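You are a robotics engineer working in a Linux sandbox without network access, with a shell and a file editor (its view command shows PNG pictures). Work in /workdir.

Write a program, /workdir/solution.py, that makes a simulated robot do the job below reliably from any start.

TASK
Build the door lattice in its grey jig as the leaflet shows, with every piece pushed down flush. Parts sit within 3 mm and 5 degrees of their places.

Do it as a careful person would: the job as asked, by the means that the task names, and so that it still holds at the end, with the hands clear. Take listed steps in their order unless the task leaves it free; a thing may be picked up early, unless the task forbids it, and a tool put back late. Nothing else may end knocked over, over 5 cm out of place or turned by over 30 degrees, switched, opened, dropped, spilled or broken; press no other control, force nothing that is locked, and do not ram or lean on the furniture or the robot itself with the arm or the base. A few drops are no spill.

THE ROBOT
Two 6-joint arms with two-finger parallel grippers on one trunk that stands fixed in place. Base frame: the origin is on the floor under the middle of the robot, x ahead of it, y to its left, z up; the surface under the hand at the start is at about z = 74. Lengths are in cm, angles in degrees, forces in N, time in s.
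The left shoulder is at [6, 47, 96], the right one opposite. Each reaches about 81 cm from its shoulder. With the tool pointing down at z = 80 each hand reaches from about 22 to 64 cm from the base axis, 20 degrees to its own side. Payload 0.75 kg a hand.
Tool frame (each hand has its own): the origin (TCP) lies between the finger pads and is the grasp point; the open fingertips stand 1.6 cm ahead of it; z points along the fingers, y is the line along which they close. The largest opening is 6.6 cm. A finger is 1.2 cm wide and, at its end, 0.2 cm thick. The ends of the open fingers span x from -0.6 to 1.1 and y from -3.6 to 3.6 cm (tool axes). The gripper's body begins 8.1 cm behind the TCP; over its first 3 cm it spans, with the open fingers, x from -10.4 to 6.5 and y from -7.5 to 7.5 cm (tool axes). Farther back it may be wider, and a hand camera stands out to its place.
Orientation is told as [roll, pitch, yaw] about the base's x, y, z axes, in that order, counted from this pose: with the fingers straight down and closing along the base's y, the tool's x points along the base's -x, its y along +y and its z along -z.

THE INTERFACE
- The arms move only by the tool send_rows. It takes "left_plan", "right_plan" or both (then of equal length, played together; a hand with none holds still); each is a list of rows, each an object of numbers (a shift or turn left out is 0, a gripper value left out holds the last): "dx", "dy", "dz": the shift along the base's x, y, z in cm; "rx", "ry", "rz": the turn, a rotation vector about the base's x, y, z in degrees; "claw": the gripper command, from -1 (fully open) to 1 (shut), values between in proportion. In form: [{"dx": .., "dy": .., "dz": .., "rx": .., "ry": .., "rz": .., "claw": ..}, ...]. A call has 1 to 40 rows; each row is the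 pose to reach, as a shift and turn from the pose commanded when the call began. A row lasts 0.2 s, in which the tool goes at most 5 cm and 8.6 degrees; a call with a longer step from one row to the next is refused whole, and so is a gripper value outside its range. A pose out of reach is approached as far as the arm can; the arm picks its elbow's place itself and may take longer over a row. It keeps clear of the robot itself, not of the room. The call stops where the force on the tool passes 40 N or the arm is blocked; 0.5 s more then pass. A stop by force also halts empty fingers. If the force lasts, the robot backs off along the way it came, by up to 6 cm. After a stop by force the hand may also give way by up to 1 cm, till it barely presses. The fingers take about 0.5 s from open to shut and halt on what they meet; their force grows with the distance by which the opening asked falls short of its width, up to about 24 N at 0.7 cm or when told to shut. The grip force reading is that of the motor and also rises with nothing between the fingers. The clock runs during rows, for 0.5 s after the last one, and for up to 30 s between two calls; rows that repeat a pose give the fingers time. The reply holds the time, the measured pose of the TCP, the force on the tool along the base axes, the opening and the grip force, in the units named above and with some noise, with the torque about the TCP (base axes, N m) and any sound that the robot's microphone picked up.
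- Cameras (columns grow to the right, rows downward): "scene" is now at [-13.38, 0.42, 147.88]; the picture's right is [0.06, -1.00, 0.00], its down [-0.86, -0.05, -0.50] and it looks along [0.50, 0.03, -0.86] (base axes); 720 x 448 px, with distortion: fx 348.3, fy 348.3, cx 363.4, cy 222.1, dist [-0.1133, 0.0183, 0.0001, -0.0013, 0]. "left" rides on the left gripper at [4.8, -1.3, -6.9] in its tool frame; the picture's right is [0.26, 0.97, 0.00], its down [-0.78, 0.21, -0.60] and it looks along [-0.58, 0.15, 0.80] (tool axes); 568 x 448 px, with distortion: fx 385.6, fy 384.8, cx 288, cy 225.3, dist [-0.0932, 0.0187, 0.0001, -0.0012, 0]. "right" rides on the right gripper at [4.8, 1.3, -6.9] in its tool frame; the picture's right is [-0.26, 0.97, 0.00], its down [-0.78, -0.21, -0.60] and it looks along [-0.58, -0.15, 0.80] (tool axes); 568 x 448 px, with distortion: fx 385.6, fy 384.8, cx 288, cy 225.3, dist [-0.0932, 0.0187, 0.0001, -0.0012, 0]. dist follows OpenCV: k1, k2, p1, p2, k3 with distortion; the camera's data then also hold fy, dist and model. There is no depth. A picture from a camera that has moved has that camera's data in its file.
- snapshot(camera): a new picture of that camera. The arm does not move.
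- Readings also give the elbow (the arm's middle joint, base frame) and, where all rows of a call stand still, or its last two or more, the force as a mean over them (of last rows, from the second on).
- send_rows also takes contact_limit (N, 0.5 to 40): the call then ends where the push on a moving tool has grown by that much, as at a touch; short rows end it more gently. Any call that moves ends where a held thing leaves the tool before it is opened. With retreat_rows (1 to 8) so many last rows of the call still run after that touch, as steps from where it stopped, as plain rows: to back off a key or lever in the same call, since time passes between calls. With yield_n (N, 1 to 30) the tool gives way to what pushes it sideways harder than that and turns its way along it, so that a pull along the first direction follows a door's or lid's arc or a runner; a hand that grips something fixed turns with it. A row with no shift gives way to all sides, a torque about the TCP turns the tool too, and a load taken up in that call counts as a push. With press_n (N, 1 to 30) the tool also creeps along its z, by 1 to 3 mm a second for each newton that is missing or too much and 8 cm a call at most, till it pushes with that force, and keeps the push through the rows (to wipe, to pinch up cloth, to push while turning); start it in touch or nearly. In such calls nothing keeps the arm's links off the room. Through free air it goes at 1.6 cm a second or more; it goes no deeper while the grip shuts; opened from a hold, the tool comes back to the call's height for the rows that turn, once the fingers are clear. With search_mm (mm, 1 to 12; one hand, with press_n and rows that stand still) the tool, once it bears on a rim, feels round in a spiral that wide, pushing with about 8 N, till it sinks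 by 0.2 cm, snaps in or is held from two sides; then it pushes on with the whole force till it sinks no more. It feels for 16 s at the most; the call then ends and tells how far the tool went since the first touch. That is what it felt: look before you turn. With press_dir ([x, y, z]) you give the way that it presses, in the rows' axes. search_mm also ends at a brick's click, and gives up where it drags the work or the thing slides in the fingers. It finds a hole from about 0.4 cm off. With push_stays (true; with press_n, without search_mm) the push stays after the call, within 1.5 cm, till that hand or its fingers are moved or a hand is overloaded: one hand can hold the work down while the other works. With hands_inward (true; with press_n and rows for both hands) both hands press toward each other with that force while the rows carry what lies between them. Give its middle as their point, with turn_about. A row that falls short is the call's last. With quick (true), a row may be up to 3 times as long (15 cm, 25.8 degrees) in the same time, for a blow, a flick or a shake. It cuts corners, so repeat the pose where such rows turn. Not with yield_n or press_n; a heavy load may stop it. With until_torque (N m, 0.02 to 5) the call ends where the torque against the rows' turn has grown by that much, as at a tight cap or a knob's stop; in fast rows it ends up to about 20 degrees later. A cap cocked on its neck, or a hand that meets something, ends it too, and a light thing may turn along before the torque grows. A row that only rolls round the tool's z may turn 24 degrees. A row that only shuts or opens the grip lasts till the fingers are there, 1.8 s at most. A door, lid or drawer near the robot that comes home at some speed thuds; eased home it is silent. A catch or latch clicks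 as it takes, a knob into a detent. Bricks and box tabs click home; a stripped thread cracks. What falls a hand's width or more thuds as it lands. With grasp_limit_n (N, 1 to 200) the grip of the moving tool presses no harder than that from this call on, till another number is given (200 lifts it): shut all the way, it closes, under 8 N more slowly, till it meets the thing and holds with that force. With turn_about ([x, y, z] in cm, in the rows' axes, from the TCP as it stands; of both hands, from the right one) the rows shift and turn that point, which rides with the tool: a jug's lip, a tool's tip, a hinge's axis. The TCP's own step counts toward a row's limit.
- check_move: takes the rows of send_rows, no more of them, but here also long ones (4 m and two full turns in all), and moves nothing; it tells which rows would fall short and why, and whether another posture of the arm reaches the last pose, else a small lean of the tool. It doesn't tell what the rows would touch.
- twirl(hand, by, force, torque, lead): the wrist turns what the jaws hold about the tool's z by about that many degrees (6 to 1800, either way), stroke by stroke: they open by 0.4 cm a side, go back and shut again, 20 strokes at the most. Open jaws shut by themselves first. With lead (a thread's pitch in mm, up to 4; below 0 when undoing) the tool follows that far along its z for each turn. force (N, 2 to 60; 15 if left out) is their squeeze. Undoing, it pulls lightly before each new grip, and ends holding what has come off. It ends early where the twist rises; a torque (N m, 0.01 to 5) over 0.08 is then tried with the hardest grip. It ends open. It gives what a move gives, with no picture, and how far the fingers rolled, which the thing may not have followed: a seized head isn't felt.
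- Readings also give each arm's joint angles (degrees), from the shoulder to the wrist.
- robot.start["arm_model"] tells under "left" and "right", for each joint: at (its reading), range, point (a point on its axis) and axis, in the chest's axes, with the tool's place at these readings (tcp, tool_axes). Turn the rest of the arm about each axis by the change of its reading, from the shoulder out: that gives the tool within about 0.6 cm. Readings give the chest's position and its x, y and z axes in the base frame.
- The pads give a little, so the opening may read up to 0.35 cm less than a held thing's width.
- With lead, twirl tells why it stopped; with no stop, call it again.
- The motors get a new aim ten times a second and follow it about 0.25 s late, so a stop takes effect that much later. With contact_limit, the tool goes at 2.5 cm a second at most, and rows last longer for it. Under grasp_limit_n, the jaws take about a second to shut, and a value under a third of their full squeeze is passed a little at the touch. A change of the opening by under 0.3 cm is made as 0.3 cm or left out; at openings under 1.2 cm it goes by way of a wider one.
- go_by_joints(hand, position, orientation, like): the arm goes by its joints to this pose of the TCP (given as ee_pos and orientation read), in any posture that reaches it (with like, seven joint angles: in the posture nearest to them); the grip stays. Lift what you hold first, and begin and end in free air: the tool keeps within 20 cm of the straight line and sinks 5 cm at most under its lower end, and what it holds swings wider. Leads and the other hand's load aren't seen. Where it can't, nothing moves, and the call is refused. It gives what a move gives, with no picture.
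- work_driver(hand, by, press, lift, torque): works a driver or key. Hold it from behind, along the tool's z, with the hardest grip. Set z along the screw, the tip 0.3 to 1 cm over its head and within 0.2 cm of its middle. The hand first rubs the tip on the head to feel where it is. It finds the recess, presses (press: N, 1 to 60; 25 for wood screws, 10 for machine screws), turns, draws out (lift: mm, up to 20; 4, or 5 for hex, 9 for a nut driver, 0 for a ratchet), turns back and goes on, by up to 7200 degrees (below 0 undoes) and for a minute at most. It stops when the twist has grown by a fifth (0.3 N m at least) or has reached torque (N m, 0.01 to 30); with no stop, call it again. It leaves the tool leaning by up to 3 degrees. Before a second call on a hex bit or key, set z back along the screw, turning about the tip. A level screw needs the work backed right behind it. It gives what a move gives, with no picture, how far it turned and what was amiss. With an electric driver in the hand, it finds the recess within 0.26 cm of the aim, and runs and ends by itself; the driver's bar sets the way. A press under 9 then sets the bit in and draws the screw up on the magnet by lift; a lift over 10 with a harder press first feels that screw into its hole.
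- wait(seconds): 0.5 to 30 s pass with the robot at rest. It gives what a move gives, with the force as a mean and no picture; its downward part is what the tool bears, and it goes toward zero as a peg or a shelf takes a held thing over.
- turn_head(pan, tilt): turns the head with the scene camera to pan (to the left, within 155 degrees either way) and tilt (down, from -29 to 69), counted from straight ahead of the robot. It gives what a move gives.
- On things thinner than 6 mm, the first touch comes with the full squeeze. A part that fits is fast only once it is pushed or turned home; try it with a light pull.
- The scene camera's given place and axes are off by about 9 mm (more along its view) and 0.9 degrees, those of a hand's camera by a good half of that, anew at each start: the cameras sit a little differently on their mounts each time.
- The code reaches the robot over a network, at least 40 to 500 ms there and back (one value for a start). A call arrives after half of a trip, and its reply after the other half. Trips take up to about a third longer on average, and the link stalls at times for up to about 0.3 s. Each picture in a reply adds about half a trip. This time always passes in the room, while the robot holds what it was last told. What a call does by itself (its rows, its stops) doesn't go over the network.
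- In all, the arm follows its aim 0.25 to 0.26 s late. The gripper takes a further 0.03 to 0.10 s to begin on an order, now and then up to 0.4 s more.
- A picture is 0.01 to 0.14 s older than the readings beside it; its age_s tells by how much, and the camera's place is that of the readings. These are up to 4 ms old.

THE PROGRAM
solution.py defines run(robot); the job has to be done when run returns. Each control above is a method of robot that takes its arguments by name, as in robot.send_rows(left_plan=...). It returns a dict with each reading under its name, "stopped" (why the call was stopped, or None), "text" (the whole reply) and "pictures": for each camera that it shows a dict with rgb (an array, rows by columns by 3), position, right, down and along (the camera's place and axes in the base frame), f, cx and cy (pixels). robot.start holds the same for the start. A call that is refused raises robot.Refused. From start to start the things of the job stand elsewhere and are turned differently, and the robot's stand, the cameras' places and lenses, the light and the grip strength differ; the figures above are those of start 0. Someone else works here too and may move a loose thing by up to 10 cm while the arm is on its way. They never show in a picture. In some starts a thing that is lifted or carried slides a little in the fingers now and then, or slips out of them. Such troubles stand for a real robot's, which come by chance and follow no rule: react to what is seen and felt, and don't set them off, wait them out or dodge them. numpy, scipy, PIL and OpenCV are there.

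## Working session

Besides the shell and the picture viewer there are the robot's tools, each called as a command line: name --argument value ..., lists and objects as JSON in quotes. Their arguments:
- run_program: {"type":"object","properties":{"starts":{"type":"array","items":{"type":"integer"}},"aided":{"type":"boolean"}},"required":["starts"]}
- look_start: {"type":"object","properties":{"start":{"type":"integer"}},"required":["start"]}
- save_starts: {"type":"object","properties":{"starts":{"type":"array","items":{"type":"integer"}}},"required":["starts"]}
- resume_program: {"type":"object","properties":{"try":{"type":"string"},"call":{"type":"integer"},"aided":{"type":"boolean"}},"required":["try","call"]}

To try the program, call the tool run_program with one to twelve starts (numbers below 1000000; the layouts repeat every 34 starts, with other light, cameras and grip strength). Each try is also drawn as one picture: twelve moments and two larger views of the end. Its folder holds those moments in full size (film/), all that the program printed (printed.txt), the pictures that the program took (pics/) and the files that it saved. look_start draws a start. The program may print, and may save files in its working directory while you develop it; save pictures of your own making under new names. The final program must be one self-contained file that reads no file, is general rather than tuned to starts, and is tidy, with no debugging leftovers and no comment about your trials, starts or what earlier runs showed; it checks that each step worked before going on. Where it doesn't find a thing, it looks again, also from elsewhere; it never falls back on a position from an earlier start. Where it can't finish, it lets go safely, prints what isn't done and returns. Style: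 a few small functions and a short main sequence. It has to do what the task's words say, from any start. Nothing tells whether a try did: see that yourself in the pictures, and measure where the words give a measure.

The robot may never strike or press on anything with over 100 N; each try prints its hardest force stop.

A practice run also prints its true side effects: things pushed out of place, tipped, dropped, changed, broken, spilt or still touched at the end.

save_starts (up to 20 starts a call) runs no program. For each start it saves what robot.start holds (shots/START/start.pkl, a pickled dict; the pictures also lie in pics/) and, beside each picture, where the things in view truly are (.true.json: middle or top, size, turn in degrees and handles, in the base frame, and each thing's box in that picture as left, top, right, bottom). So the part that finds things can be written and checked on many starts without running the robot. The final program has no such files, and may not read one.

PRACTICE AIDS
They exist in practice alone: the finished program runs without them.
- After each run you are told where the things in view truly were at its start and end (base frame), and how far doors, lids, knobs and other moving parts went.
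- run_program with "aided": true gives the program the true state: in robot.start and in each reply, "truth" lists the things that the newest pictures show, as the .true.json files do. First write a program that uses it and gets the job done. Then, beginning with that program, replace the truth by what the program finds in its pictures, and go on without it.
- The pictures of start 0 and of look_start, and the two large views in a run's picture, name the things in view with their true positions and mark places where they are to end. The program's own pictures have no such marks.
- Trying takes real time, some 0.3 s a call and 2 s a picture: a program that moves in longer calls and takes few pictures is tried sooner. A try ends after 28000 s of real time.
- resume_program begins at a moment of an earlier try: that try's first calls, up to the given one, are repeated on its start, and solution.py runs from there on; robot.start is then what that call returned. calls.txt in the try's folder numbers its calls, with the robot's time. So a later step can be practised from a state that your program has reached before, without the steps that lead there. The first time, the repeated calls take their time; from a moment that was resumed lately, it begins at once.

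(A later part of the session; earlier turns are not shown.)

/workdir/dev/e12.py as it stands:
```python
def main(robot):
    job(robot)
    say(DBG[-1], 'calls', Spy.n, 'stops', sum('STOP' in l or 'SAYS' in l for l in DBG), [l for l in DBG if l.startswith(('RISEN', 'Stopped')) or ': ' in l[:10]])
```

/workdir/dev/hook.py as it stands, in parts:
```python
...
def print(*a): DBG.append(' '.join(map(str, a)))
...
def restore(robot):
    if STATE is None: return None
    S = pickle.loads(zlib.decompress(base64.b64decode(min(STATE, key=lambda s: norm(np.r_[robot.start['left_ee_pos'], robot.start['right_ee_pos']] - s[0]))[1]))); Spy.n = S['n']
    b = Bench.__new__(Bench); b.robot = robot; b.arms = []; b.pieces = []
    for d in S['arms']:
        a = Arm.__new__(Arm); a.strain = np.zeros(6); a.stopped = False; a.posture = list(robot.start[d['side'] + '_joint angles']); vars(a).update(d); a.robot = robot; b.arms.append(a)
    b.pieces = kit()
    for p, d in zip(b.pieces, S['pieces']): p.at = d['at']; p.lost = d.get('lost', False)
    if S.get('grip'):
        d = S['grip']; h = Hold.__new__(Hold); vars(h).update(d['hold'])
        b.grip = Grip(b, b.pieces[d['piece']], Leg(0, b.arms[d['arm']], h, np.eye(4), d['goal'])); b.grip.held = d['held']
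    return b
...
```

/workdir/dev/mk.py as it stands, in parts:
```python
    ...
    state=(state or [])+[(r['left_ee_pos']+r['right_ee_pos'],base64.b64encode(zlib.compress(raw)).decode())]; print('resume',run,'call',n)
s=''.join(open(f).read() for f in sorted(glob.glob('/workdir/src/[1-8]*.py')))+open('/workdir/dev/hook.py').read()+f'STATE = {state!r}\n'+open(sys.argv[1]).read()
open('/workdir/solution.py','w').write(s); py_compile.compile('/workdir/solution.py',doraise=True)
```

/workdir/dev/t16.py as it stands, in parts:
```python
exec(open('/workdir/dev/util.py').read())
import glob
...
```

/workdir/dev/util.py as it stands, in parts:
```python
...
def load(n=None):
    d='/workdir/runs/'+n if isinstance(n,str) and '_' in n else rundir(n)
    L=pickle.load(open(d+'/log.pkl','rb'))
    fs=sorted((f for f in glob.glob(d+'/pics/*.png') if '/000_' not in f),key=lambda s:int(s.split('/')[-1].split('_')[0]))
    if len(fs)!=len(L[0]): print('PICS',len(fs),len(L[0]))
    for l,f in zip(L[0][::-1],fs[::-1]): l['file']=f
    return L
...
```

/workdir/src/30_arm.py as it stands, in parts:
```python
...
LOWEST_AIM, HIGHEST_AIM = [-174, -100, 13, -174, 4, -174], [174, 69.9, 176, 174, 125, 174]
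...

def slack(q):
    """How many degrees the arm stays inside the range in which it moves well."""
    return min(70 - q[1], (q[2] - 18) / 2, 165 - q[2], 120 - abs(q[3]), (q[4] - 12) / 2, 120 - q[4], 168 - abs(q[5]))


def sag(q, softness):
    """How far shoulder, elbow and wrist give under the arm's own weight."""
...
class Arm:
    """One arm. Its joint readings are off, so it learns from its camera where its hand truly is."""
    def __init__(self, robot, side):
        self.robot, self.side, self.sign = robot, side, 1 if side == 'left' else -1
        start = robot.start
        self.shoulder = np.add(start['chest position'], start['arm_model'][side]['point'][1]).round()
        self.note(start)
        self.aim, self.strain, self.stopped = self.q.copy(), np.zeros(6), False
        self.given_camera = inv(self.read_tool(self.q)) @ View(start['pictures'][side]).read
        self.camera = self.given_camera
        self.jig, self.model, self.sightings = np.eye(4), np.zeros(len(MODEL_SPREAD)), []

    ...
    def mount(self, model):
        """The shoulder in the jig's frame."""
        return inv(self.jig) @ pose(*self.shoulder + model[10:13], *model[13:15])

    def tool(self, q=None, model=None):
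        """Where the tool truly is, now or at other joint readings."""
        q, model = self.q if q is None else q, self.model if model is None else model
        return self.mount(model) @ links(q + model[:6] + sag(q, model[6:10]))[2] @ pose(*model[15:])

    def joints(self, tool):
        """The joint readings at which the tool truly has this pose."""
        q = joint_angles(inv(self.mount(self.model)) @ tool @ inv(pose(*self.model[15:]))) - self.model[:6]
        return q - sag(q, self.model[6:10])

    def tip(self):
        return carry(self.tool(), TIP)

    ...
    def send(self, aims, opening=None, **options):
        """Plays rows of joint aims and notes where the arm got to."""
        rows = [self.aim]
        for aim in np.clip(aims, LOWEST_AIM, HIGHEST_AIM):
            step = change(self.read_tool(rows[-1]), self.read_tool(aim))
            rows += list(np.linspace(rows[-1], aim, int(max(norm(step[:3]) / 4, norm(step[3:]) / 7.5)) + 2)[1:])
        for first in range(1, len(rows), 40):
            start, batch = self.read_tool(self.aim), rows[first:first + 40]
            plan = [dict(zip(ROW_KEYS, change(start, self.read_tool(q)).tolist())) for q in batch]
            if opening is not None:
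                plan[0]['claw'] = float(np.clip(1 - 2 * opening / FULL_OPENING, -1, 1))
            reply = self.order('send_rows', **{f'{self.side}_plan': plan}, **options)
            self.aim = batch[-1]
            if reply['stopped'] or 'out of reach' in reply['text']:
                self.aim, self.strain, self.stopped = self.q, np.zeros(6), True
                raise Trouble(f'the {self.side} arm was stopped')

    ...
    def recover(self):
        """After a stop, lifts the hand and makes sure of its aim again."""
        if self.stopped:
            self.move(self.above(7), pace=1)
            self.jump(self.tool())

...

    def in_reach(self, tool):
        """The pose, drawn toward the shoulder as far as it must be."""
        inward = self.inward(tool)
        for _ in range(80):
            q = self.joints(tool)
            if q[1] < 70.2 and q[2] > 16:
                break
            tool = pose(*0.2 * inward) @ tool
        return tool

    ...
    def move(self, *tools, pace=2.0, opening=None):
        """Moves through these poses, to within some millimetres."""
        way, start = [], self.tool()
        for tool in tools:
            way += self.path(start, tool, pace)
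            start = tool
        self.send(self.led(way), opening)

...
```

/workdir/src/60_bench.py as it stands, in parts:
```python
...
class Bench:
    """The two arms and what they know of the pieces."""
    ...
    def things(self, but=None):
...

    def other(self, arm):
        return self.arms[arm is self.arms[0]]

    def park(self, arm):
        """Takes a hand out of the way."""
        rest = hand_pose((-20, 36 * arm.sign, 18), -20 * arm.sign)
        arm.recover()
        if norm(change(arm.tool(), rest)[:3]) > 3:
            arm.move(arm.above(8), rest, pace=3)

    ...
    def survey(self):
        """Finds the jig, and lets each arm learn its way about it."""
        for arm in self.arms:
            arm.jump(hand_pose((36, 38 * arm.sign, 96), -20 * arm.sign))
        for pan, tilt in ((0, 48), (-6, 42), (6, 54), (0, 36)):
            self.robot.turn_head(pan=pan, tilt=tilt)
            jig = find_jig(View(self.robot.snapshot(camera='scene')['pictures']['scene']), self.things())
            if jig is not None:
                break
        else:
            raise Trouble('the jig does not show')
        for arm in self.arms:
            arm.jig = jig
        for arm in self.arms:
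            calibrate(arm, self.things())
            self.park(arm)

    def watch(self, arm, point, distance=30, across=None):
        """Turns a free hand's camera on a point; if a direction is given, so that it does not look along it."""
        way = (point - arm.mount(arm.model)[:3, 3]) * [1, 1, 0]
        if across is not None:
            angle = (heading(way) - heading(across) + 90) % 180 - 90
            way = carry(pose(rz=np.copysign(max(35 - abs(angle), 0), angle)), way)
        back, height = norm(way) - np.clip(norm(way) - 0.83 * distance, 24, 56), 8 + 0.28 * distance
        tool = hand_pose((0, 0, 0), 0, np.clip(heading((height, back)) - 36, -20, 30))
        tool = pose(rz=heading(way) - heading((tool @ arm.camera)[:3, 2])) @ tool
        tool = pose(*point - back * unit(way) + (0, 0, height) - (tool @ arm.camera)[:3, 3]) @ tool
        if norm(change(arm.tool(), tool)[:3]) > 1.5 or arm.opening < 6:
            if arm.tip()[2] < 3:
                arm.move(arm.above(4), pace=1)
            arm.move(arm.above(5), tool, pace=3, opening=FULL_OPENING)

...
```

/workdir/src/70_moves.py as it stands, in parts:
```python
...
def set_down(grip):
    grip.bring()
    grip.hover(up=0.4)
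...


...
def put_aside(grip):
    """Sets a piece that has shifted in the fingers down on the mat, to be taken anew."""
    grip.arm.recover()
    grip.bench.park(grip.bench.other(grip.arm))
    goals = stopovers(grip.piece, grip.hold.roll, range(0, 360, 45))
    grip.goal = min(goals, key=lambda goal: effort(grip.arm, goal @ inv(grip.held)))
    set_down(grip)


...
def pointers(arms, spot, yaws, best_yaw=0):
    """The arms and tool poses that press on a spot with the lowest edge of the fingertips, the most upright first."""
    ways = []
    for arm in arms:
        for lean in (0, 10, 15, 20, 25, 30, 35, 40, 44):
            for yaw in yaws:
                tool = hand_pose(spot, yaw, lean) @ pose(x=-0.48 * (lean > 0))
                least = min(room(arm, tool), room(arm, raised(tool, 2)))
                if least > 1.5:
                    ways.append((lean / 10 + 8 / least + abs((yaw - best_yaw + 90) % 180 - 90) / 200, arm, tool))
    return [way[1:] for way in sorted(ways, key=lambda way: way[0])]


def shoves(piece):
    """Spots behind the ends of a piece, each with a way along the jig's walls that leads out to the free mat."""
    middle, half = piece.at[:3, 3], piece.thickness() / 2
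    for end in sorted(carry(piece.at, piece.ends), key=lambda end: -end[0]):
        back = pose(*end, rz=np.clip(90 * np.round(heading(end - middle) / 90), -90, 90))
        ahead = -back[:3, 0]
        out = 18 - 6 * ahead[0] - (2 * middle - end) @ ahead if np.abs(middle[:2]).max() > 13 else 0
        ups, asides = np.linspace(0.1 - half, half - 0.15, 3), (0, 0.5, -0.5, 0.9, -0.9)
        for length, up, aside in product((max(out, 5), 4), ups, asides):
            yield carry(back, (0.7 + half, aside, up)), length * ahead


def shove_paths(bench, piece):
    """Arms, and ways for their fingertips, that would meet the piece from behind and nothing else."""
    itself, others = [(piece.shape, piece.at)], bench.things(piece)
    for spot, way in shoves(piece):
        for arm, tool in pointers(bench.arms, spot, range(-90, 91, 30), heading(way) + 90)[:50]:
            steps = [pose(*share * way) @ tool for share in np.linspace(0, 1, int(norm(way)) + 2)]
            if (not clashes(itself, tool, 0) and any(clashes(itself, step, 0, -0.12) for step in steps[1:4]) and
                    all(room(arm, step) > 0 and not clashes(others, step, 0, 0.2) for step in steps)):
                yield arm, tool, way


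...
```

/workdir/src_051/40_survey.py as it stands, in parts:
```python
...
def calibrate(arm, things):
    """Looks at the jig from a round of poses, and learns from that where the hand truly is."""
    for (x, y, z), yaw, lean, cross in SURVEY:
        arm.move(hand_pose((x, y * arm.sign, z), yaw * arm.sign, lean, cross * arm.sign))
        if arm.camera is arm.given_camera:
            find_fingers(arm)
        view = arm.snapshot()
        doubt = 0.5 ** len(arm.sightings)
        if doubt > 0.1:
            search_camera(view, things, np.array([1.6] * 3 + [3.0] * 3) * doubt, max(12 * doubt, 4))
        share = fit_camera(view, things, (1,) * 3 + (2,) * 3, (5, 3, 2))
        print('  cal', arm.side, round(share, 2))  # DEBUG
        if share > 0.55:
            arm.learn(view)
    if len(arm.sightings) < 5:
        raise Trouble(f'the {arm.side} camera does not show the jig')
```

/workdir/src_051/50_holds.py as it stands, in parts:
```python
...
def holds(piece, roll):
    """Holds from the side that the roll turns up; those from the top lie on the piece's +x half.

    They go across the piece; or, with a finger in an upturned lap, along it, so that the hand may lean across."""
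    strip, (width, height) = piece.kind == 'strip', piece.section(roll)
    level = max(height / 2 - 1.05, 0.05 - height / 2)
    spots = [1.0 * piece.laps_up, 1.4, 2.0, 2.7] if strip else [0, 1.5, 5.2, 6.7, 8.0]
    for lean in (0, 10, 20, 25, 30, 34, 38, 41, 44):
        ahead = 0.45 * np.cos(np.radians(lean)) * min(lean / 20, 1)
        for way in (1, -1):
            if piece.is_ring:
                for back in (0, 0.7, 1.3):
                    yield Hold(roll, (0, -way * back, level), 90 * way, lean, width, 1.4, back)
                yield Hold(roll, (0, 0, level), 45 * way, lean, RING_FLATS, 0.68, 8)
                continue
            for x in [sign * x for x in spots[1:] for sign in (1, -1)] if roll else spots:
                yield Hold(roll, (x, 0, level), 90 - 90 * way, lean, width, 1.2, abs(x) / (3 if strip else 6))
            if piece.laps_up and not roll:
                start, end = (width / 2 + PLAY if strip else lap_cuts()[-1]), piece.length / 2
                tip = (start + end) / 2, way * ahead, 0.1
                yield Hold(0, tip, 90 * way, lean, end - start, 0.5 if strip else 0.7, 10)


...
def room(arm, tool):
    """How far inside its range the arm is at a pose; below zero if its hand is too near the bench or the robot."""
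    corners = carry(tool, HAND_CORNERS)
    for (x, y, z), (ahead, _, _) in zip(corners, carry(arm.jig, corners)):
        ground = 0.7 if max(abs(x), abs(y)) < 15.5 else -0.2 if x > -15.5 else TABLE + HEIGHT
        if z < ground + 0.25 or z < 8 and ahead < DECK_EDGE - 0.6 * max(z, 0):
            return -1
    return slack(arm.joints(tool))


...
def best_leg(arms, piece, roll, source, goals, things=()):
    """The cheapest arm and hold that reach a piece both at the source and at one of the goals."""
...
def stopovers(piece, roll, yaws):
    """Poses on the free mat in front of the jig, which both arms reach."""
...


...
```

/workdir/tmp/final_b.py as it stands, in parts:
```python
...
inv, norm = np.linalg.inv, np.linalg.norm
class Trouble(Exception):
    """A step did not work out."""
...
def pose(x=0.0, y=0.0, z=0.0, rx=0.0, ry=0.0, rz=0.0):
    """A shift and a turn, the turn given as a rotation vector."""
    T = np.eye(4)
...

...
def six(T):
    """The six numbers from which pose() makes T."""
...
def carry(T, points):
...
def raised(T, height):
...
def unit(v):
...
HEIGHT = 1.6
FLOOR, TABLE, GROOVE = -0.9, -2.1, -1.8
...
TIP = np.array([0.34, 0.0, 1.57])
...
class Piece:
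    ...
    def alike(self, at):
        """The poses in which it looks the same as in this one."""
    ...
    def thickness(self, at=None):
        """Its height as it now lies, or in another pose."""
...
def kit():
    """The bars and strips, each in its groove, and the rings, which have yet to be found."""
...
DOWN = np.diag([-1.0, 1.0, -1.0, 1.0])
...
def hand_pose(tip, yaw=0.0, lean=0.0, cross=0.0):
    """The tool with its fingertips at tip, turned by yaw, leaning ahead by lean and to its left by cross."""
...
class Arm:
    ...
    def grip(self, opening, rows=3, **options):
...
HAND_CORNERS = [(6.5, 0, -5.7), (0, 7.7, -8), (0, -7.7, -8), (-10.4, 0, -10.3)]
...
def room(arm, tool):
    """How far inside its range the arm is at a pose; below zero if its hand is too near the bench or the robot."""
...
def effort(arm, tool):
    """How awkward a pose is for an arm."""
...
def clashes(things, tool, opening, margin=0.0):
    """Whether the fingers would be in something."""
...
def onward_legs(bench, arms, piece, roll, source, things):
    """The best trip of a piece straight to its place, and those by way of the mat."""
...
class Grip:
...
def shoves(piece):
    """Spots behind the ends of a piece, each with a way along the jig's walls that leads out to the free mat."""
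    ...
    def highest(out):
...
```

```bash
cd /workdir && rm -rf src_052 && cp -r src src_052 && python3 - <<'E'
import re
def sub(f,a,b,n=1):
    s=open(f).read(); assert s.count(a)>=1,(f,a); open(f,'w').write(s.replace(a,b) if n==0 else s.replace(a,b,n))
f='src/30_arm.py'
sub(f,'''def slack(q):
    """How many degrees the arm stays inside the range in which it moves well."""
    return min(70 - q[1], (q[2] - 18) / 2, 165 - q[2], 120 - abs(q[3]), (q[4] - 12) / 2, 120 - q[4], 168 - abs(q[5]))


''','')
sub(f,'''        self.aim, self.strain, self.stopped = self.q.copy(), np.zeros(6), False
        self.given_camera''','''        self.aim, self.strain, self.stopped = self.q.copy(), np.zeros(6), False
        self.highest = np.array(HIGHEST_AIM)
        self.given_camera''')
sub(f,"np.clip(aims, LOWEST_AIM, HIGHEST_AIM)","np.clip(aims, LOWEST_AIM, self.highest)")
sub(f,'''    def in_reach(self, tool):''','''    def slack(self, q):
        """How many degrees the arm stays inside the range in which it moves well."""
        return min(self.highest[1] + 0.1 - q[1], (q[2] - 18) / 2, 165 - q[2], 120 - abs(q[3]),
                   (q[4] - 12) / 2, 120 - q[4], 168 - abs(q[5]))

    def in_reach(self, tool):''')
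sub(f,"if q[1] < 70.2 and q[2] > 16:","if q[1] < self.highest[1] + 0.3 and q[2] > 16:")
sub('src/50_holds.py',"return slack(arm.joints(tool))","return arm.slack(arm.joints(tool))")
sub('src/40_survey.py','''        raise Trouble(f'the {arm.side} camera does not show the jig')
''','''        raise Trouble(f'the {arm.side} camera does not show the jig')


def find_end_stop(arm):
    """Finds, in free air over the jig, how far the shoulder goes down; its end stop is not quite where it reads."""
    q = np.array([-45 * arm.sign, 65, 24, 0, 32, 0], float)
    arm.move(arm.tool(q))
    for q[1] in np.linspace(65.7, arm.highest[1], 8):
        arm.send([q])
        if arm.q[1] < q[1] - 0.3:
            break
    print('  end stop', arm.side, q[1], arm.q[1], arm.tip())  # DEBUG
    arm.highest[1] = min(arm.q[1] - 0.3, arm.highest[1])
''')
sub('src/60_bench.py','''            calibrate(arm, self.things())
''','''            calibrate(arm, self.things())
            find_end_stop(arm)
''')
sub('src/60_bench.py','''        way = (point - arm.mount(arm.model)[:3, 3]) * [1, 1, 0]
        if across''','''        arm.recover()
        way = (point - arm.mount(arm.model)[:3, 3]) * [1, 1, 0]
        if across''')
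sub('dev/hook.py',"a.stopped = False; a.posture","a.stopped = False; a.highest = np.array(HIGHEST_AIM); a.posture")
E
cat >> dev/util.py <<'E'
def bench_of(run,point):
    L=pickle.load(open(f'/workdir/runs/{run}/log.pkl','rb')); S=pickle.loads(L[5][point])
    b=Bench.__new__(Bench); b.arms=[]; b.pieces=kit()
    for d in S['arms']:
        a=Arm.__new__(Arm); a.highest=np.array(HIGHEST_AIM); vars(a).update(d); b.arms.append(a)
    for p,d in zip(b.pieces,S['pieces']): p.at=d['at']; p.lost=d['lost']
    return b
E
cat > dev/t17.py <<'E'
exec(open('/workdir/dev/util.py').read())
import os
for d in sorted(glob.glob('/workdir/runs/052*'))+sorted(glob.glob('/workdir/runs/043*')):
    r=d.split('/')[-1]
    try: b=bench_of(r,'bar 1 done')
    except Exception as e: print(r,e); continue
    line=[]
    for top in (69.9,67.85,67.0):
        for a in b.arms: a.highest[1]=top
        row=[]
        for i in (0,1,8,9,12,13,16):
            p=b.pieces[i]
            legs=[best_leg(b.arms,p,0,stop,p.alike(p.place)) for stop in stopovers(p,0,(90,0,45,135))]
            l=min(legs,key=lambda l:l.cost); row.append(f'{l.cost:4.1f}/{l.hold.key[-1] if l.hold else 0:2}')
        line.append(' '.join(row))
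    print(r[4:].replace('start','').rjust(3),b.arms[0].jig[:2,3],' | '.join(line),flush=True)
E
time python3 dev/t17.py
```

```text
103 [56.49 -2.71] 14.2/34  5.9/34 14.1/38 12.8/30  3.8/30  2.8/20  4.5/41 | 14.5/38  7.0/41 14.6/38 12.9/30  4.0/30  3.0/20  5.0/41 | 14.7/38  9.3/38 14.8/41 13.0/30  4.1/30  3.1/25  5.4/41
106 [57.29 -1.19] 14.1/34  5.7/34 14.2/38 12.8/30  3.9/30  2.8/20  4.5/41 | 14.6/38  6.6/38 14.6/41 12.9/30  4.2/30  3.0/25  5.0/41 | 14.7/38  7.2/41 14.8/41 13.0/30  4.3/34  3.1/25  5.4/41
109 [56.15 -0.94] 14.1/34  5.5/30 14.0/38 12.8/25  3.7/30  2.8/20  4.5/41 | 14.5/38  6.4/38 14.3/38 12.9/30  3.9/30  3.0/20  4.8/41 | 14.7/38  6.7/38 14.5/38 12.9/30  4.0/30  3.0/25  5.2/41
112 [56.9  -3.69] 14.0/34  5.2/30 14.5/41 12.7/25  3.9/30  2.7/20  4.4/38 | 14.5/34  5.9/34 14.9/41 12.9/30  4.3/34  2.9/20  4.7/41 | 14.6/38  6.2/34 15.2/44 12.9/30  4.4/34  3.0/25  5.0/41
113 [57.64 -1.5 ] 14.5/38  6.5/38 14.6/41 12.9/30  4.2/34  2.9/20  4.9/41 | 14.9/38  9.8/41 15.1/44 13.0/30  4.4/34  3.2/25  5.5/41 | 15.1/41 11.3/41 15.4/44 13.2/30  4.5/34  3.3/25  5.8/41
115 [57.68 -3.76] 14.2/34  5.4/30 14.0/38 12.8/30  3.8/30  2.8/20  4.5/41 | 14.6/38  6.2/34 14.5/41 12.9/30  4.0/30  3.0/20  4.9/41 | 14.7/38  6.7/38 14.7/41 13.0/30  4.1/30  3.1/25  5.3/41
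120 [54.26 -3.94] 14.4/34  5.9/34 14.2/38 12.8/30  3.9/30  2.8/20  4.6/41 | 14.7/38  7.1/41 14.6/41 12.9/30  4.1/30  3.0/25  5.3/41 | 14.9/38  9.7/41 14.8/41 13.0/30  4.3/34  3.1/25  5.5/41
121 [56.69 -2.73] 14.2/34  5.8/34 14.1/38 12.8/30  3.8/30  2.8/20  4.5/41 | 14.6/38  6.7/38 14.6/41 12.9/30  4.1/30  3.0/25  5.0/41 | 14.7/38  9.2/38 14.7/41 13.0/30  4.2/30  3.1/25  5.4/41
 73 [57.57 -4.89] 13.8/30  4.8/25  8.2/41 12.4/25  4.2/30  2.5/25  4.1/38 | 14.1/34  5.4/30 15.1/44 12.6/25  4.4/34  2.8/25  4.5/38 | 14.2/34  5.6/30 15.3/44 12.8/25  4.5/34  2.9/25  4.6/41
 83 [55.86 -3.32] 14.5/38  5.9/34 14.3/38 12.8/30  3.9/30  2.9/20  4.7/41 | 14.9/38  7.0/41 14.7/41 13.0/30  4.2/30  3.1/25  5.4/41 | 15.1/41  9.6/41 15.0/41 13.1/30  4.4/34  3.2/25  5.6/41
043_start78 'bar 1 done'
043_start79 'bar 1 done'
043_start80 'bar 1 done'
043_start81 'bar 1 done'
043_start82 'bar 1 done'
043_start83 'bar 1 done'
043_start84 'bar 1 done'
043_start85 'bar 1 done'
043_start86 'bar 1 done'
043_start87 'bar 1 done'
real	1m14.292s
user	1m13.167s
sys	0m0.170s
```

```bash
cd /workdir && diff -rq src src_052; python3 - <<'E'
def sub(f,a,b):
    s=open(f).read(); assert s.count(a)==1,(f,a,s.count(a)); open(f,'w').write(s.replace(a,b))
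f='src/70_moves.py'
sub(f,'''    """Sets a piece that has shifted in the fingers down on the mat, to be taken anew."""
    grip.arm.recover()
    grip.bench.park(grip.bench.other(grip.arm))
    goals = stopovers(grip.piece, grip.hold.roll, range(0, 360, 45))
    grip.goal = min(goals, key=lambda goal: effort(grip.arm, goal @ inv(grip.held)))
    set_down(grip)
''','''    """Sets a piece that has shifted in the fingers down on the mat, to be taken anew; level, if the hand can."""
    def awkward(goal):
        return effort(grip.arm, goal @ inv(grip.held))

    grip.arm.recover()
    grip.bench.park(grip.bench.other(grip.arm))
    goals = stopovers(grip.piece, grip.hold.roll, range(0, 360, 45))
    if min(map(awkward, goals)) == np.inf:
        goals = [goal @ grip.hold.tool @ grip.held for goal in goals]
    grip.goal = min(goals, key=awkward)
    set_down(grip)
''')
sub(f,'''    """Spots behind the ends of a piece, each with a way along the jig's walls that leads out to the free mat."""
    middle, half = piece.at[:3, 3], piece.thickness() / 2
''','''    """Spots in the hole of a far ring, or behind the ends of a piece; each with a way that leads to the free mat."""
    middle, half = piece.at[:3, 3], piece.thickness() / 2
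    for near, depth in product((0.6, 1.0, 1.4), (0.6, 0.35)) if piece.is_ring and middle[0] > 17 else ():
        yield middle + (-near, 0, half - depth), np.array([-6.0, 0, 0])
''')
E
cat > dev/t18.py <<'E'
exec(open('/workdir/dev/util.py').read())
b=bench_of('052_start106','ring 2 done'); p=b.pieces[18]; p.lost=False; a=b.arms[1]
print(a.mount(a.model)[:3,3])
for top in (69.9,67.85):
  a.highest[1]=top
  for x in (21,22,23,23.7,24.5,25,26):
    row=[]
    for yaw in (0,12,25,45):
        p.at=pose(x,-39.5,-1.3,rz=yaw); p.tried=[]
        leg=min(onward_legs(b,b.arms,p,0,p.at,b.things(p)),key=lambda l:l.cost)
        t=time.time(); s=next(shove_paths(b,p),None)
        row.append(f'{leg.cost:5.1f} '+('-' if s is None else f'{carry(s[1],TIP)-p.at[:3,3]} l{-six(s[1]@DOWN)[4]:.0f}'))
    print(top,x,' | '.join(row),flush=True)
E
time python3 dev/t18.py
```

```text
Files src/30_arm.py and src_052/30_arm.py differ
Files src/40_survey.py and src_052/40_survey.py differ
Files src/50_holds.py and src_052/50_holds.py differ
Files src/60_bench.py and src_052/60_bench.py differ
[-50.25 -44.04  19.88]
69.9 21   5.0 [-0.23  0.    0.51] l40 |   5.2 [-0.23  0.    0.51] l40 |   6.9 [-0.23  0.    0.51] l40 |  12.4 [-0.63  0.    0.51] l40
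69.9 22   6.5 [-1.03  0.    0.76] l40 |   6.7 [-0.23  0.    0.76] l40 |  14.1 [-0.23  0.    0.76] l40 |  15.9 [-0.63  0.    0.51] l40
69.9 23  12.8 - |  13.3 - |   inf [-1.9  -2.56  0.28] l40 |   inf [-1.9   3.27  0.28] l40
69.9 23.7   inf - |   inf - |   inf [-2.4  -2.56  0.28] l40 |   inf [-1.9  -3.27  0.28] l40
69.9 24.5   inf - |   inf - |   inf - |   inf -
69.9 25   inf - |   inf - |   inf - |   inf -
69.9 26   inf - |   inf - |   inf - |   inf -
67.85 21   5.9 [-0.23  0.    0.51] l40 |   6.2 [-0.23  0.    0.51] l40 |  11.1 [-0.23  0.    0.51] l40 |  13.0 [-0.63  0.    0.51] l40
67.85 22   9.5 [-1.03  0.    0.76] l40 |  10.5 [-1.03  0.    0.76] l40 |   inf [-1.03  0.    0.76] l40 |   inf [-1.03  0.    0.51] l40
67.85 23   inf - |   inf - |   inf [-1.9  -2.56  0.28] l40 |   inf [-1.9  -3.27  0.28] l40
67.85 23.7   inf - |   inf - |   inf - |   inf -
67.85 24.5   inf - |   inf - |   inf - |   inf -
67.85 25   inf - |   inf - |   inf - |   inf -
67.85 26   inf - |   inf - |   inf - |   inf -
real	7m26.246s
user	7m16.850s
sys	0m0.214s
```

```bash
cd /workdir && python3 - <<'E'
def sub(f,a,b):
    s=open(f).read(); assert s.count(a)==1,(f,a,s.count(a)); open(f,'w').write(s.replace(a,b))
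f='src/50_holds.py'
sub(f,"for lean in (0, 10, 20, 25, 30, 34, 38, 41, 44):","for lean in (0, 10, 20, 25, 30, 34, 38, 41, 44, 47, 50):")
sub(f,"""        ground = 0.7 if max(abs(x), abs(y)) < 15.5 else -0.2 if x > -15.5 else TABLE + HEIGHT
""","""        ground = 0.7 if max(abs(x), abs(y)) < 15.5 else -0.2 if abs(x + 1) < 14.5 and y > -32 else TABLE + 0.5
""")
sub('src/70_moves.py',"for lean in (0, 10, 15, 20, 25, 30, 35, 40, 44):","for lean in (0, 10, 15, 20, 25, 30, 35, 40, 44, 50, 54):")
E
cat > dev/t18.py <<'E'
exec(open('/workdir/dev/util.py').read())
b=bench_of('052_start106','ring 2 done'); p=b.pieces[18]; p.lost=False; a=b.arms[1]
for top in (float(sys.argv[1]),):
  a.highest[1]=top
  for x in (22,23,24,25,26):
    row=[]
    for yaw in (0,25,45):
        p.at=pose(x,-39.5,-1.3,rz=yaw); p.tried=[]
        leg=min(onward_legs(b,b.arms,p,0,p.at,b.things(p)),key=lambda l:l.cost)
        t=time.time(); s=next(shove_paths(b,p),None) if leg.cost>14 else None
        row.append(f'{leg.cost:5.1f} {leg.hold and leg.hold.key[2:]} '+('-' if s is None else f'{carry(s[1],TIP)-p.at[:3,3]} l{-six(s[1]@DOWN)[4]:.0f}'))
    print(top,x,' | '.join(row),flush=True)
E
(python3 dev/t18.py 69.9 > tmp/a.txt & python3 dev/t18.py 67.85 > tmp/b.txt; wait); cat tmp/a.txt tmp/b.txt
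```

```text
69.9 22   6.5 (1.3, -90, 38) - |  11.4 (-1.3, 90, 44) - |  13.2 (0, 45, 44) -
69.9 23  10.7 (-0.7, 90, 47) - |  14.9 (-1.3, 90, 50) [ 0.47 -3.77  0.34] l50 |  14.6 (0, 45, 50) [-1.42  3.27  0.31] l44
69.9 24  11.7 (-1.3, 90, 47) - |   inf None [-1.25  3.77  0.34] l50 |   inf None [-1.46  3.27  0.34] l50
69.9 25  16.8 (-1.3, 90, 50) - |   inf None - |   inf None [-2.36  3.27  0.34] l50
69.9 26   inf None - |   inf None - |   inf None -
67.85 22   9.5 (1.3, -90, 38) - |  12.8 (-1.3, 90, 50) - |  14.0 (0, 45, 47) [-1.03  0.    0.51] l40
67.85 23  11.7 (1.3, -90, 47) - |   inf None [-1.92 -2.56  0.31] l44 |  18.9 (0, -45, 50) [-1.92  3.27  0.31] l44
67.85 24  15.2 (-1.3, 90, 50) - |   inf None [-2.42 -2.56  0.31] l44 |   inf None [-2.32 -3.27  0.31] l44
67.85 25   inf None - |   inf None - |   inf None -
67.85 26   inf None - |   inf None - |   inf None -
```

```bash
cd /workdir && python3 - <<'E'
def sub(f,a,b):
    s=open(f).read(); assert s.count(a)==1,(f,a,s.count(a)); open(f,'w').write(s.replace(a,b))
sub('src/70_moves.py','''            steps = [pose(*share * way) @ tool for share in np.linspace(0, 1, int(norm(way)) + 2)]
            if (not clashes(itself, tool, 0) and any(clashes(itself, step, 0, -0.12) for step in steps[1:4]) and
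''','''            onset = (pose(*gone * unit(way)) @ tool for gone in np.arange(0.3, 2.8, 0.3))
            steps = (pose(*share * way) @ tool for share in np.linspace(0, 1, int(norm(way)) + 2))
            if (not clashes(itself, tool, 0) and any(clashes(itself, step, 0, -0.12) for step in onset) and
''')
sub('src/70_moves.py',"product((0.6, 1.0, 1.4), (0.6, 0.35))","product((0.6, 1.0, 1.3), (0.55, 0.3))")
E
(python3 dev/t18.py 69.9 > tmp/a.txt & python3 dev/t18.py 67.85 > tmp/b.txt; wait); cat tmp/a.txt tmp/b.txt
```

```text
69.9 22   6.5 (1.3, -90, 38) - |  11.4 (-1.3, 90, 44) - |  13.2 (0, 45, 44) -
69.9 23  10.7 (-0.7, 90, 47) - |  14.9 (-1.3, 90, 50) [ 0.47 -3.77  0.34] l50 |  14.6 (0, 45, 50) [-1.42  3.27  0.31] l44
69.9 24  11.7 (-1.3, 90, 47) - |   inf None [-1.25  3.77  0.34] l50 |   inf None [-1.46  3.27  0.34] l50
69.9 25  16.8 (-1.3, 90, 50) - |   inf None - |   inf None [-2.36  3.27  0.34] l50
69.9 26   inf None - |   inf None - |   inf None -
67.85 22   9.5 (1.3, -90, 38) - |  12.8 (-1.3, 90, 50) - |  14.0 (0, 45, 47) [-0.93  0.    0.56] l40
67.85 23  11.7 (1.3, -90, 47) - |   inf None [-1.92 -2.56  0.31] l44 |  18.9 (0, -45, 50) [-1.92  3.27  0.31] l44
67.85 24  15.2 (-1.3, 90, 50) - |   inf None [-2.42 -2.56  0.31] l44 |   inf None [-2.32 -3.27  0.31] l44
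67.85 25   inf None - |   inf None - |   inf None -
67.85 26   inf None - |   inf None - |   inf None -
```

```bash
cd /workdir && cat > dev/t19.py <<'E'
exec(open('/workdir/dev/util.py').read())
b=bench_of('052_start106','ring 2 done'); p=b.pieces[18]; p.lost=False; a=b.arms[1]
p.at=pose(24,-39.5,-1.3,rz=25); itself=[(p.shape,p.at)]
for spot,way in islice(shoves(p),6):
    for lean in (40,44,50,54):
        tool=hand_pose(spot,0,lean)@pose(x=-0.48)
        print(spot,lean,round(room(a,tool),1),round(room(a,raised(tool,2)),1),a.joints(tool)[1:5],carry(tool,HAND_CORNERS)[0],clashes(itself,tool,0),[int(clashes(itself,pose(-g)@tool,0,-.12)) for g in np.arange(.3,2.8,.3)],[round(room(a,pose(-g)@tool),1) for g in (2,4,6)])
E
python3 dev/t19.py
```

```text
[ 23.4  -39.5   -1.05] 40 -12.8 -9.3 [82.75 10.83 -4.32 46.76] [ 14.38 -39.5    0.87] False [0, 0, 0, 0, 0, 1, 1, 0, 0] [np.float64(1.4), np.float64(6.8), np.float64(4.4)]
[ 23.4  -39.5   -1.05] 44 -3.4 -0.8 [73.42 31.69 -6.31 31.3 ] [ 14.26 -39.5    0.23] False [0, 0, 0, 0, 1, 1, 0, 0, 0] [np.float64(4.0), np.float64(3.0), np.float64(0.8)]
[ 23.4  -39.5   -1.05] 50 0.7 3.3 [ 69.33  43.4  -11.66  17.88] [ 14.18 -39.5   -0.73] False [0, 0, 1, 1, 1, 1, 0, 0, 0] [np.float64(0.0), np.float64(-2.2), np.float64(-3.7)]
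[ 23.4  -39.5   -1.05] 54 -1 -0.2 [ 68.05  48.51 -21.62  10.37] [ 14.18 -39.5   -1.37] False [0, 0, 1, 1, 1, 1, 0, 0, 0] [-1, -1, -1]
[ 23.4 -39.5  -0.8] 40 -12.5 -8.8 [82.52 10.83 -4.3  47.  ] [ 14.38 -39.5    1.12] False [0, 0, 0, 0, 0, 1, 0, 0, 0] [np.float64(1.7), np.float64(7.0), np.float64(4.5)]
[ 23.4 -39.5  -0.8] 44 -3.1 -0.5 [73.08 31.9  -6.29 31.43] [ 14.26 -39.5    0.48] False [0, 0, 0, 0, 1, 1, 0, 0, 0] [np.float64(4.3), np.float64(3.1), np.float64(0.9)]
[ 23.4 -39.5  -0.8] 50 1.0 3.6 [ 68.99  43.58 -11.57  18.03] [ 14.18 -39.5   -0.48] False [0, 0, 0, 0, 1, 1, 0, 0, 0] [np.float64(0.1), np.float64(-2.1), np.float64(-3.6)]
[ 23.4 -39.5  -0.8] 54 -0.7 -0.1 [ 67.71  48.71 -21.31  10.52] [ 14.18 -39.5   -1.12] False [0, 0, 0, 0, 1, 1, 0, 0, 0] [np.float64(-3.1), np.float64(-3.9), np.float64(-21.5)]
[ 23.   -39.5   -1.05] 40 -6.9 -4.2 [76.9  22.69 -4.76 40.76] [ 13.98 -39.5    0.87] False [0, 0, 0, 1, 1, 1, 0, 0, 0] [np.float64(2.8), np.float64(6.3), np.float64(3.9)]
[ 23.   -39.5   -1.05] 44 -1.6 0.9 [71.57 35.5  -6.69 29.36] [ 13.86 -39.5    0.23] False [0, 0, 0, 1, 1, 0, 0, 0, 0] [np.float64(5.1), np.float64(2.5), np.float64(0.4)]
[ 23.   -39.5   -1.05] 50 1.9 3.0 [ 68.1   45.97 -12.63  16.56] [ 13.78 -39.5   -0.73] False [0, 1, 1, 1, 1, 0, 0, 0, 0] [np.float64(-0.5), np.float64(-2.6), np.float64(-3.8)]
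[ 23.   -39.5   -1.05] 54 -1 -0.7 [ 66.99  50.77 -24.55   9.28] [ 13.78 -39.5   -1.37] False [0, 1, 1, 1, 1, 0, 0, 0, 0] [-1, -1, -1]
[ 23.  -39.5  -0.8] 40 -6.5 -3.9 [76.53 22.97 -4.75 40.85] [ 13.98 -39.5    1.12] False [0, 0, 0, 1, 1, 0, 0, 0, 0] [np.float64(3.1), np.float64(6.4), np.float64(4.0)]
[ 23.  -39.5  -0.8] 44 -1.2 1.2 [71.24 35.68 -6.67 29.51] [ 13.86 -39.5    0.48] False [0, 0, 0, 1, 1, 0, 0, 0, 0] [np.float64(5.2), np.float64(2.6), np.float64(0.5)]
[ 23.  -39.5  -0.8] 50 2.2 3.1 [ 67.76  46.15 -12.52  16.72] [ 13.78 -39.5   -0.48] False [0, 0, 0, 1, 1, 0, 0, 0, 0] [np.float64(-0.4), np.float64(-2.5), np.float64(-3.8)]
[ 23.  -39.5  -0.8] 54 -1.3 -0.6 [ 66.65  50.95 -24.14   9.42] [ 13.78 -39.5   -1.12] False [0, 0, 0, 1, 1, 0, 0, 0, 0] [np.float64(-3.4), np.float64(-3.8), np.float64(-25.4)]
[ 22.7  -39.5   -1.05] 40 -4.7 -2.1 [74.65 27.27 -4.99 38.44] [ 13.68 -39.5    0.87] False [0, 0, 1, 1, 1, 0, 0, 0, 0] [np.float64(3.8), np.float64(5.9), np.float64(3.6)]
[ 22.7  -39.5   -1.05] 44 -0.3 2.1 [70.35 38.02 -6.98 28.07] [ 13.56 -39.5    0.23] False [0, 0, 1, 1, 0, 0, 0, 0, 0] [np.float64(4.7), np.float64(2.2), np.float64(0.1)]
[ 22.7  -39.5   -1.05] 50 1.8 2.5 [ 67.23  47.79 -13.42  15.64] [ 13.48 -39.5   -0.73] True [1, 1, 1, 1, 0, 0, 0, 0, 0] [np.float64(-0.8), np.float64(-2.8), np.float64(-3.9)]
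[ 22.7  -39.5   -1.05] 54 -1 -1.1 [ 66.23  52.38 -27.15   8.51] [ 13.48 -39.5   -1.37] True [1, 1, 1, 1, 0, 0, 0, 0, 0] [-1, -1, -1]
[ 22.7 -39.5  -0.8] 40 -4.3 -1.8 [74.31 27.48 -4.98 38.57] [ 13.68 -39.5    1.12] False [0, 0, 1, 1, 0, 0, 0, 0, 0] [np.float64(4.1), np.float64(6.0), np.float64(3.7)]
[ 22.7 -39.5  -0.8] 44 -0.0 2.4 [70.03 38.18 -6.95 28.23] [ 13.56 -39.5    0.48] False [0, 0, 1, 1, 0, 0, 0, 0, 0] [np.float64(4.8), np.float64(2.3), np.float64(0.2)]
[ 22.7 -39.5  -0.8] 50 1.9 2.6 [ 66.9   47.96 -13.29  15.8 ] [ 13.48 -39.5   -0.48] False [0, 0, 1, 1, 0, 0, 0, 0, 0] [np.float64(-0.7), np.float64(-2.7), np.float64(-3.9)]
[ 22.7 -39.5  -0.8] 54 -1.7 -1.0 [ 65.9   52.55 -26.65   8.66] [ 13.48 -39.5   -1.12] False [0, 0, 1, 1, 0, 0, 0, 0, 0] [np.float64(-3.6), np.float64(-3.6), np.float64(-27.9)]
```

```bash
cd /workdir && sed -i 's/40, 44, 50, 54):/40, 44, 47, 50):/; s/np.array(\[-6.0, 0, 0\])/np.array([-3.2, 0, 0])/' src/70_moves.py && sed -i 's/for x in (22,23,24,25,26)/for x in (23,23.7,24.3,25)/; s/for yaw in (0,25,45)/for yaw in (12,25,45)/' dev/t18.py && (python3 dev/t18.py 69.9 > tmp/a.txt & python3 dev/t18.py 67.85 > tmp/b.txt; wait); cat tmp/a.txt tmp/b.txt
```

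```text
69.9 23  11.0 (-1.3, 90, 44) - |  14.9 (-1.3, 90, 50) [-0.27  0.    0.6 ] l47 |  14.6 (0, 45, 50) [-0.27  0.    0.6 ] l47
69.9 23.7  11.7 (-1.3, 90, 47) - |   inf None [-0.67  0.    0.6 ] l47 |  19.0 (0, 45, 50) [-0.67  0.    0.6 ] l47
69.9 24.3  14.6 (-1.3, 90, 50) [-2.12 -2.02  0.33] l47 |   inf None [-1.65  3.77  0.34] l50 |   inf None [-1.46  3.27  0.34] l50
69.9 25   inf None [-2.12 -2.02  0.33] l47 |   inf None [-2.44 -2.56  0.33] l47 |   inf None [-2.36  3.27  0.34] l50
67.85 23  12.0 (-1.3, 90, 47) - |   inf None [-1.23  3.77  0.33] l47 |  18.9 (0, -45, 50) [-1.44  3.27  0.33] l47
67.85 23.7  15.2 (-1.3, 90, 50) [-2.12 -2.02  0.33] l47 |   inf None [-1.65  3.77  0.34] l50 |   inf None [-1.94  3.27  0.33] l47
67.85 24.3   inf None [-2.12 -2.02  0.33] l47 |   inf None [-1.94 -2.56  0.33] l47 |   inf None [-1.94 -3.27  0.33] l47
67.85 25   inf None - |   inf None - |   inf None -
```

```bash
cd /workdir && python3 - <<'E'
def sub(f,a,b):
    s=open(f).read(); assert s.count(a)==1,(f,a,s.count(a)); open(f,'w').write(s.replace(a,b))
f='src/70_moves.py'
sub(f,'''            onset = (pose(*gone * unit(way)) @ tool for gone in np.arange(0.3, 2.8, 0.3))
            steps = (pose(*share * way) @ tool for share in np.linspace(0, 1, int(norm(way)) + 2))
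            if (not clashes(itself, tool, 0) and any(clashes(itself, step, 0, -0.12) for step in onset) and
''','''            steps = [pose(*share * way) @ tool for share in np.linspace(0, 1, int(norm(way)) + 2)]
            if (not clashes(itself, tool, 0) and any(clashes(itself, step, 0, -0.12) for step in steps[1:4]) and
''')
sub(f,'''    """Spots in the hole of a far ring, or behind the ends of a piece; each with a way that leads to the free mat."""
    middle, half = piece.at[:3, 3], piece.thickness() / 2
    for near, depth in product((0.6, 1.0, 1.3), (0.55, 0.3)) if piece.is_ring and middle[0] > 17 else ():
        yield middle + (-near, 0, half - depth), np.array([-3.2, 0, 0])
''','''    """Spots behind the ends of a piece, each with a way along the jig's walls that leads out to the free mat."""
    middle, half = piece.at[:3, 3], piece.thickness() / 2
''')
sub(f,"40, 44, 47, 50):","40, 44):")
E
diff -r src_052 src; python3 dev/mk.py dev/e12.py && timeout 500 python3 dev/mock.py 2>&1 | tail -5
```

```text
diff -r src_052/30_arm.py src/30_arm.py
38,42d37
< def slack(q):
<     """How many degrees the arm stays inside the range in which it moves well."""
<     return min(70 - q[1], (q[2] - 18) / 2, 165 - q[2], 120 - abs(q[3]), (q[4] - 12) / 2, 120 - q[4], 168 - abs(q[5]))
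< 
< 
73a69
>         self.highest = np.array(HIGHEST_AIM)
131c127
<         for aim in np.clip(aims, LOWEST_AIM, HIGHEST_AIM):
---
>         for aim in np.clip(aims, LOWEST_AIM, self.highest):
162a159,163
>     def slack(self, q):
>         """How many degrees the arm stays inside the range in which it moves well."""
>         return min(self.highest[1] + 0.1 - q[1], (q[2] - 18) / 2, 165 - q[2], 120 - abs(q[3]),
>                    (q[4] - 12) / 2, 120 - q[4], 168 - abs(q[5]))
> 
168c169
<             if q[1] < 70.2 and q[2] > 16:
---
>             if q[1] < self.highest[1] + 0.3 and q[2] > 16:
diff -r src_052/40_survey.py src/40_survey.py
64a65,76
> 
> 
> def find_end_stop(arm):
>     """Finds, in free air over the jig, how far the shoulder goes down; its end stop is not quite where it reads."""
>     q = np.array([-45 * arm.sign, 65, 24, 0, 32, 0], float)
>     arm.move(arm.tool(q))
>     for q[1] in np.linspace(65.7, arm.highest[1], 8):
>         arm.send([q])
>         if arm.q[1] < q[1] - 0.3:
>             break
>     print('  end stop', arm.side, q[1], arm.q[1], arm.tip())  # DEBUG
>     arm.highest[1] = min(arm.q[1] - 0.3, arm.highest[1])
diff -r src_052/50_holds.py src/50_holds.py
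28c28
<     for lean in (0, 10, 20, 25, 30, 34, 38, 41, 44):
---
>     for lean in (0, 10, 20, 25, 30, 34, 38, 41, 44, 47, 50):
55c55
<         ground = 0.7 if max(abs(x), abs(y)) < 15.5 else -0.2 if x > -15.5 else TABLE + HEIGHT
---
>         ground = 0.7 if max(abs(x), abs(y)) < 15.5 else -0.2 if abs(x + 1) < 14.5 and y > -32 else TABLE + 0.5
58c58
<     return slack(arm.joints(tool))
---
>     return arm.slack(arm.joints(tool))
diff -r src_052/60_bench.py src/60_bench.py
52a53
>             find_end_stop(arm)
56a58
>         arm.recover()
diff -r src_052/70_moves.py src/70_moves.py
259c259,262
<     """Sets a piece that has shifted in the fingers down on the mat, to be taken anew."""
---
>     """Sets a piece that has shifted in the fingers down on the mat, to be taken anew; level, if the hand can."""
>     def awkward(goal):
>         return effort(grip.arm, goal @ inv(grip.held))
> 
263c266,268
<     grip.goal = min(goals, key=lambda goal: effort(grip.arm, goal @ inv(grip.held)))
---
>     if min(map(awkward, goals)) == np.inf:
>         goals = [goal @ grip.hold.tool @ grip.held for goal in goals]
>     grip.goal = min(goals, key=awkward)
    build(b); b.clear()
    ~~~~~^^^
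  File "solution.py", line 1694, in build
  File "solution.py", line 1688, in install
Trouble: ring 1 does not go in
```

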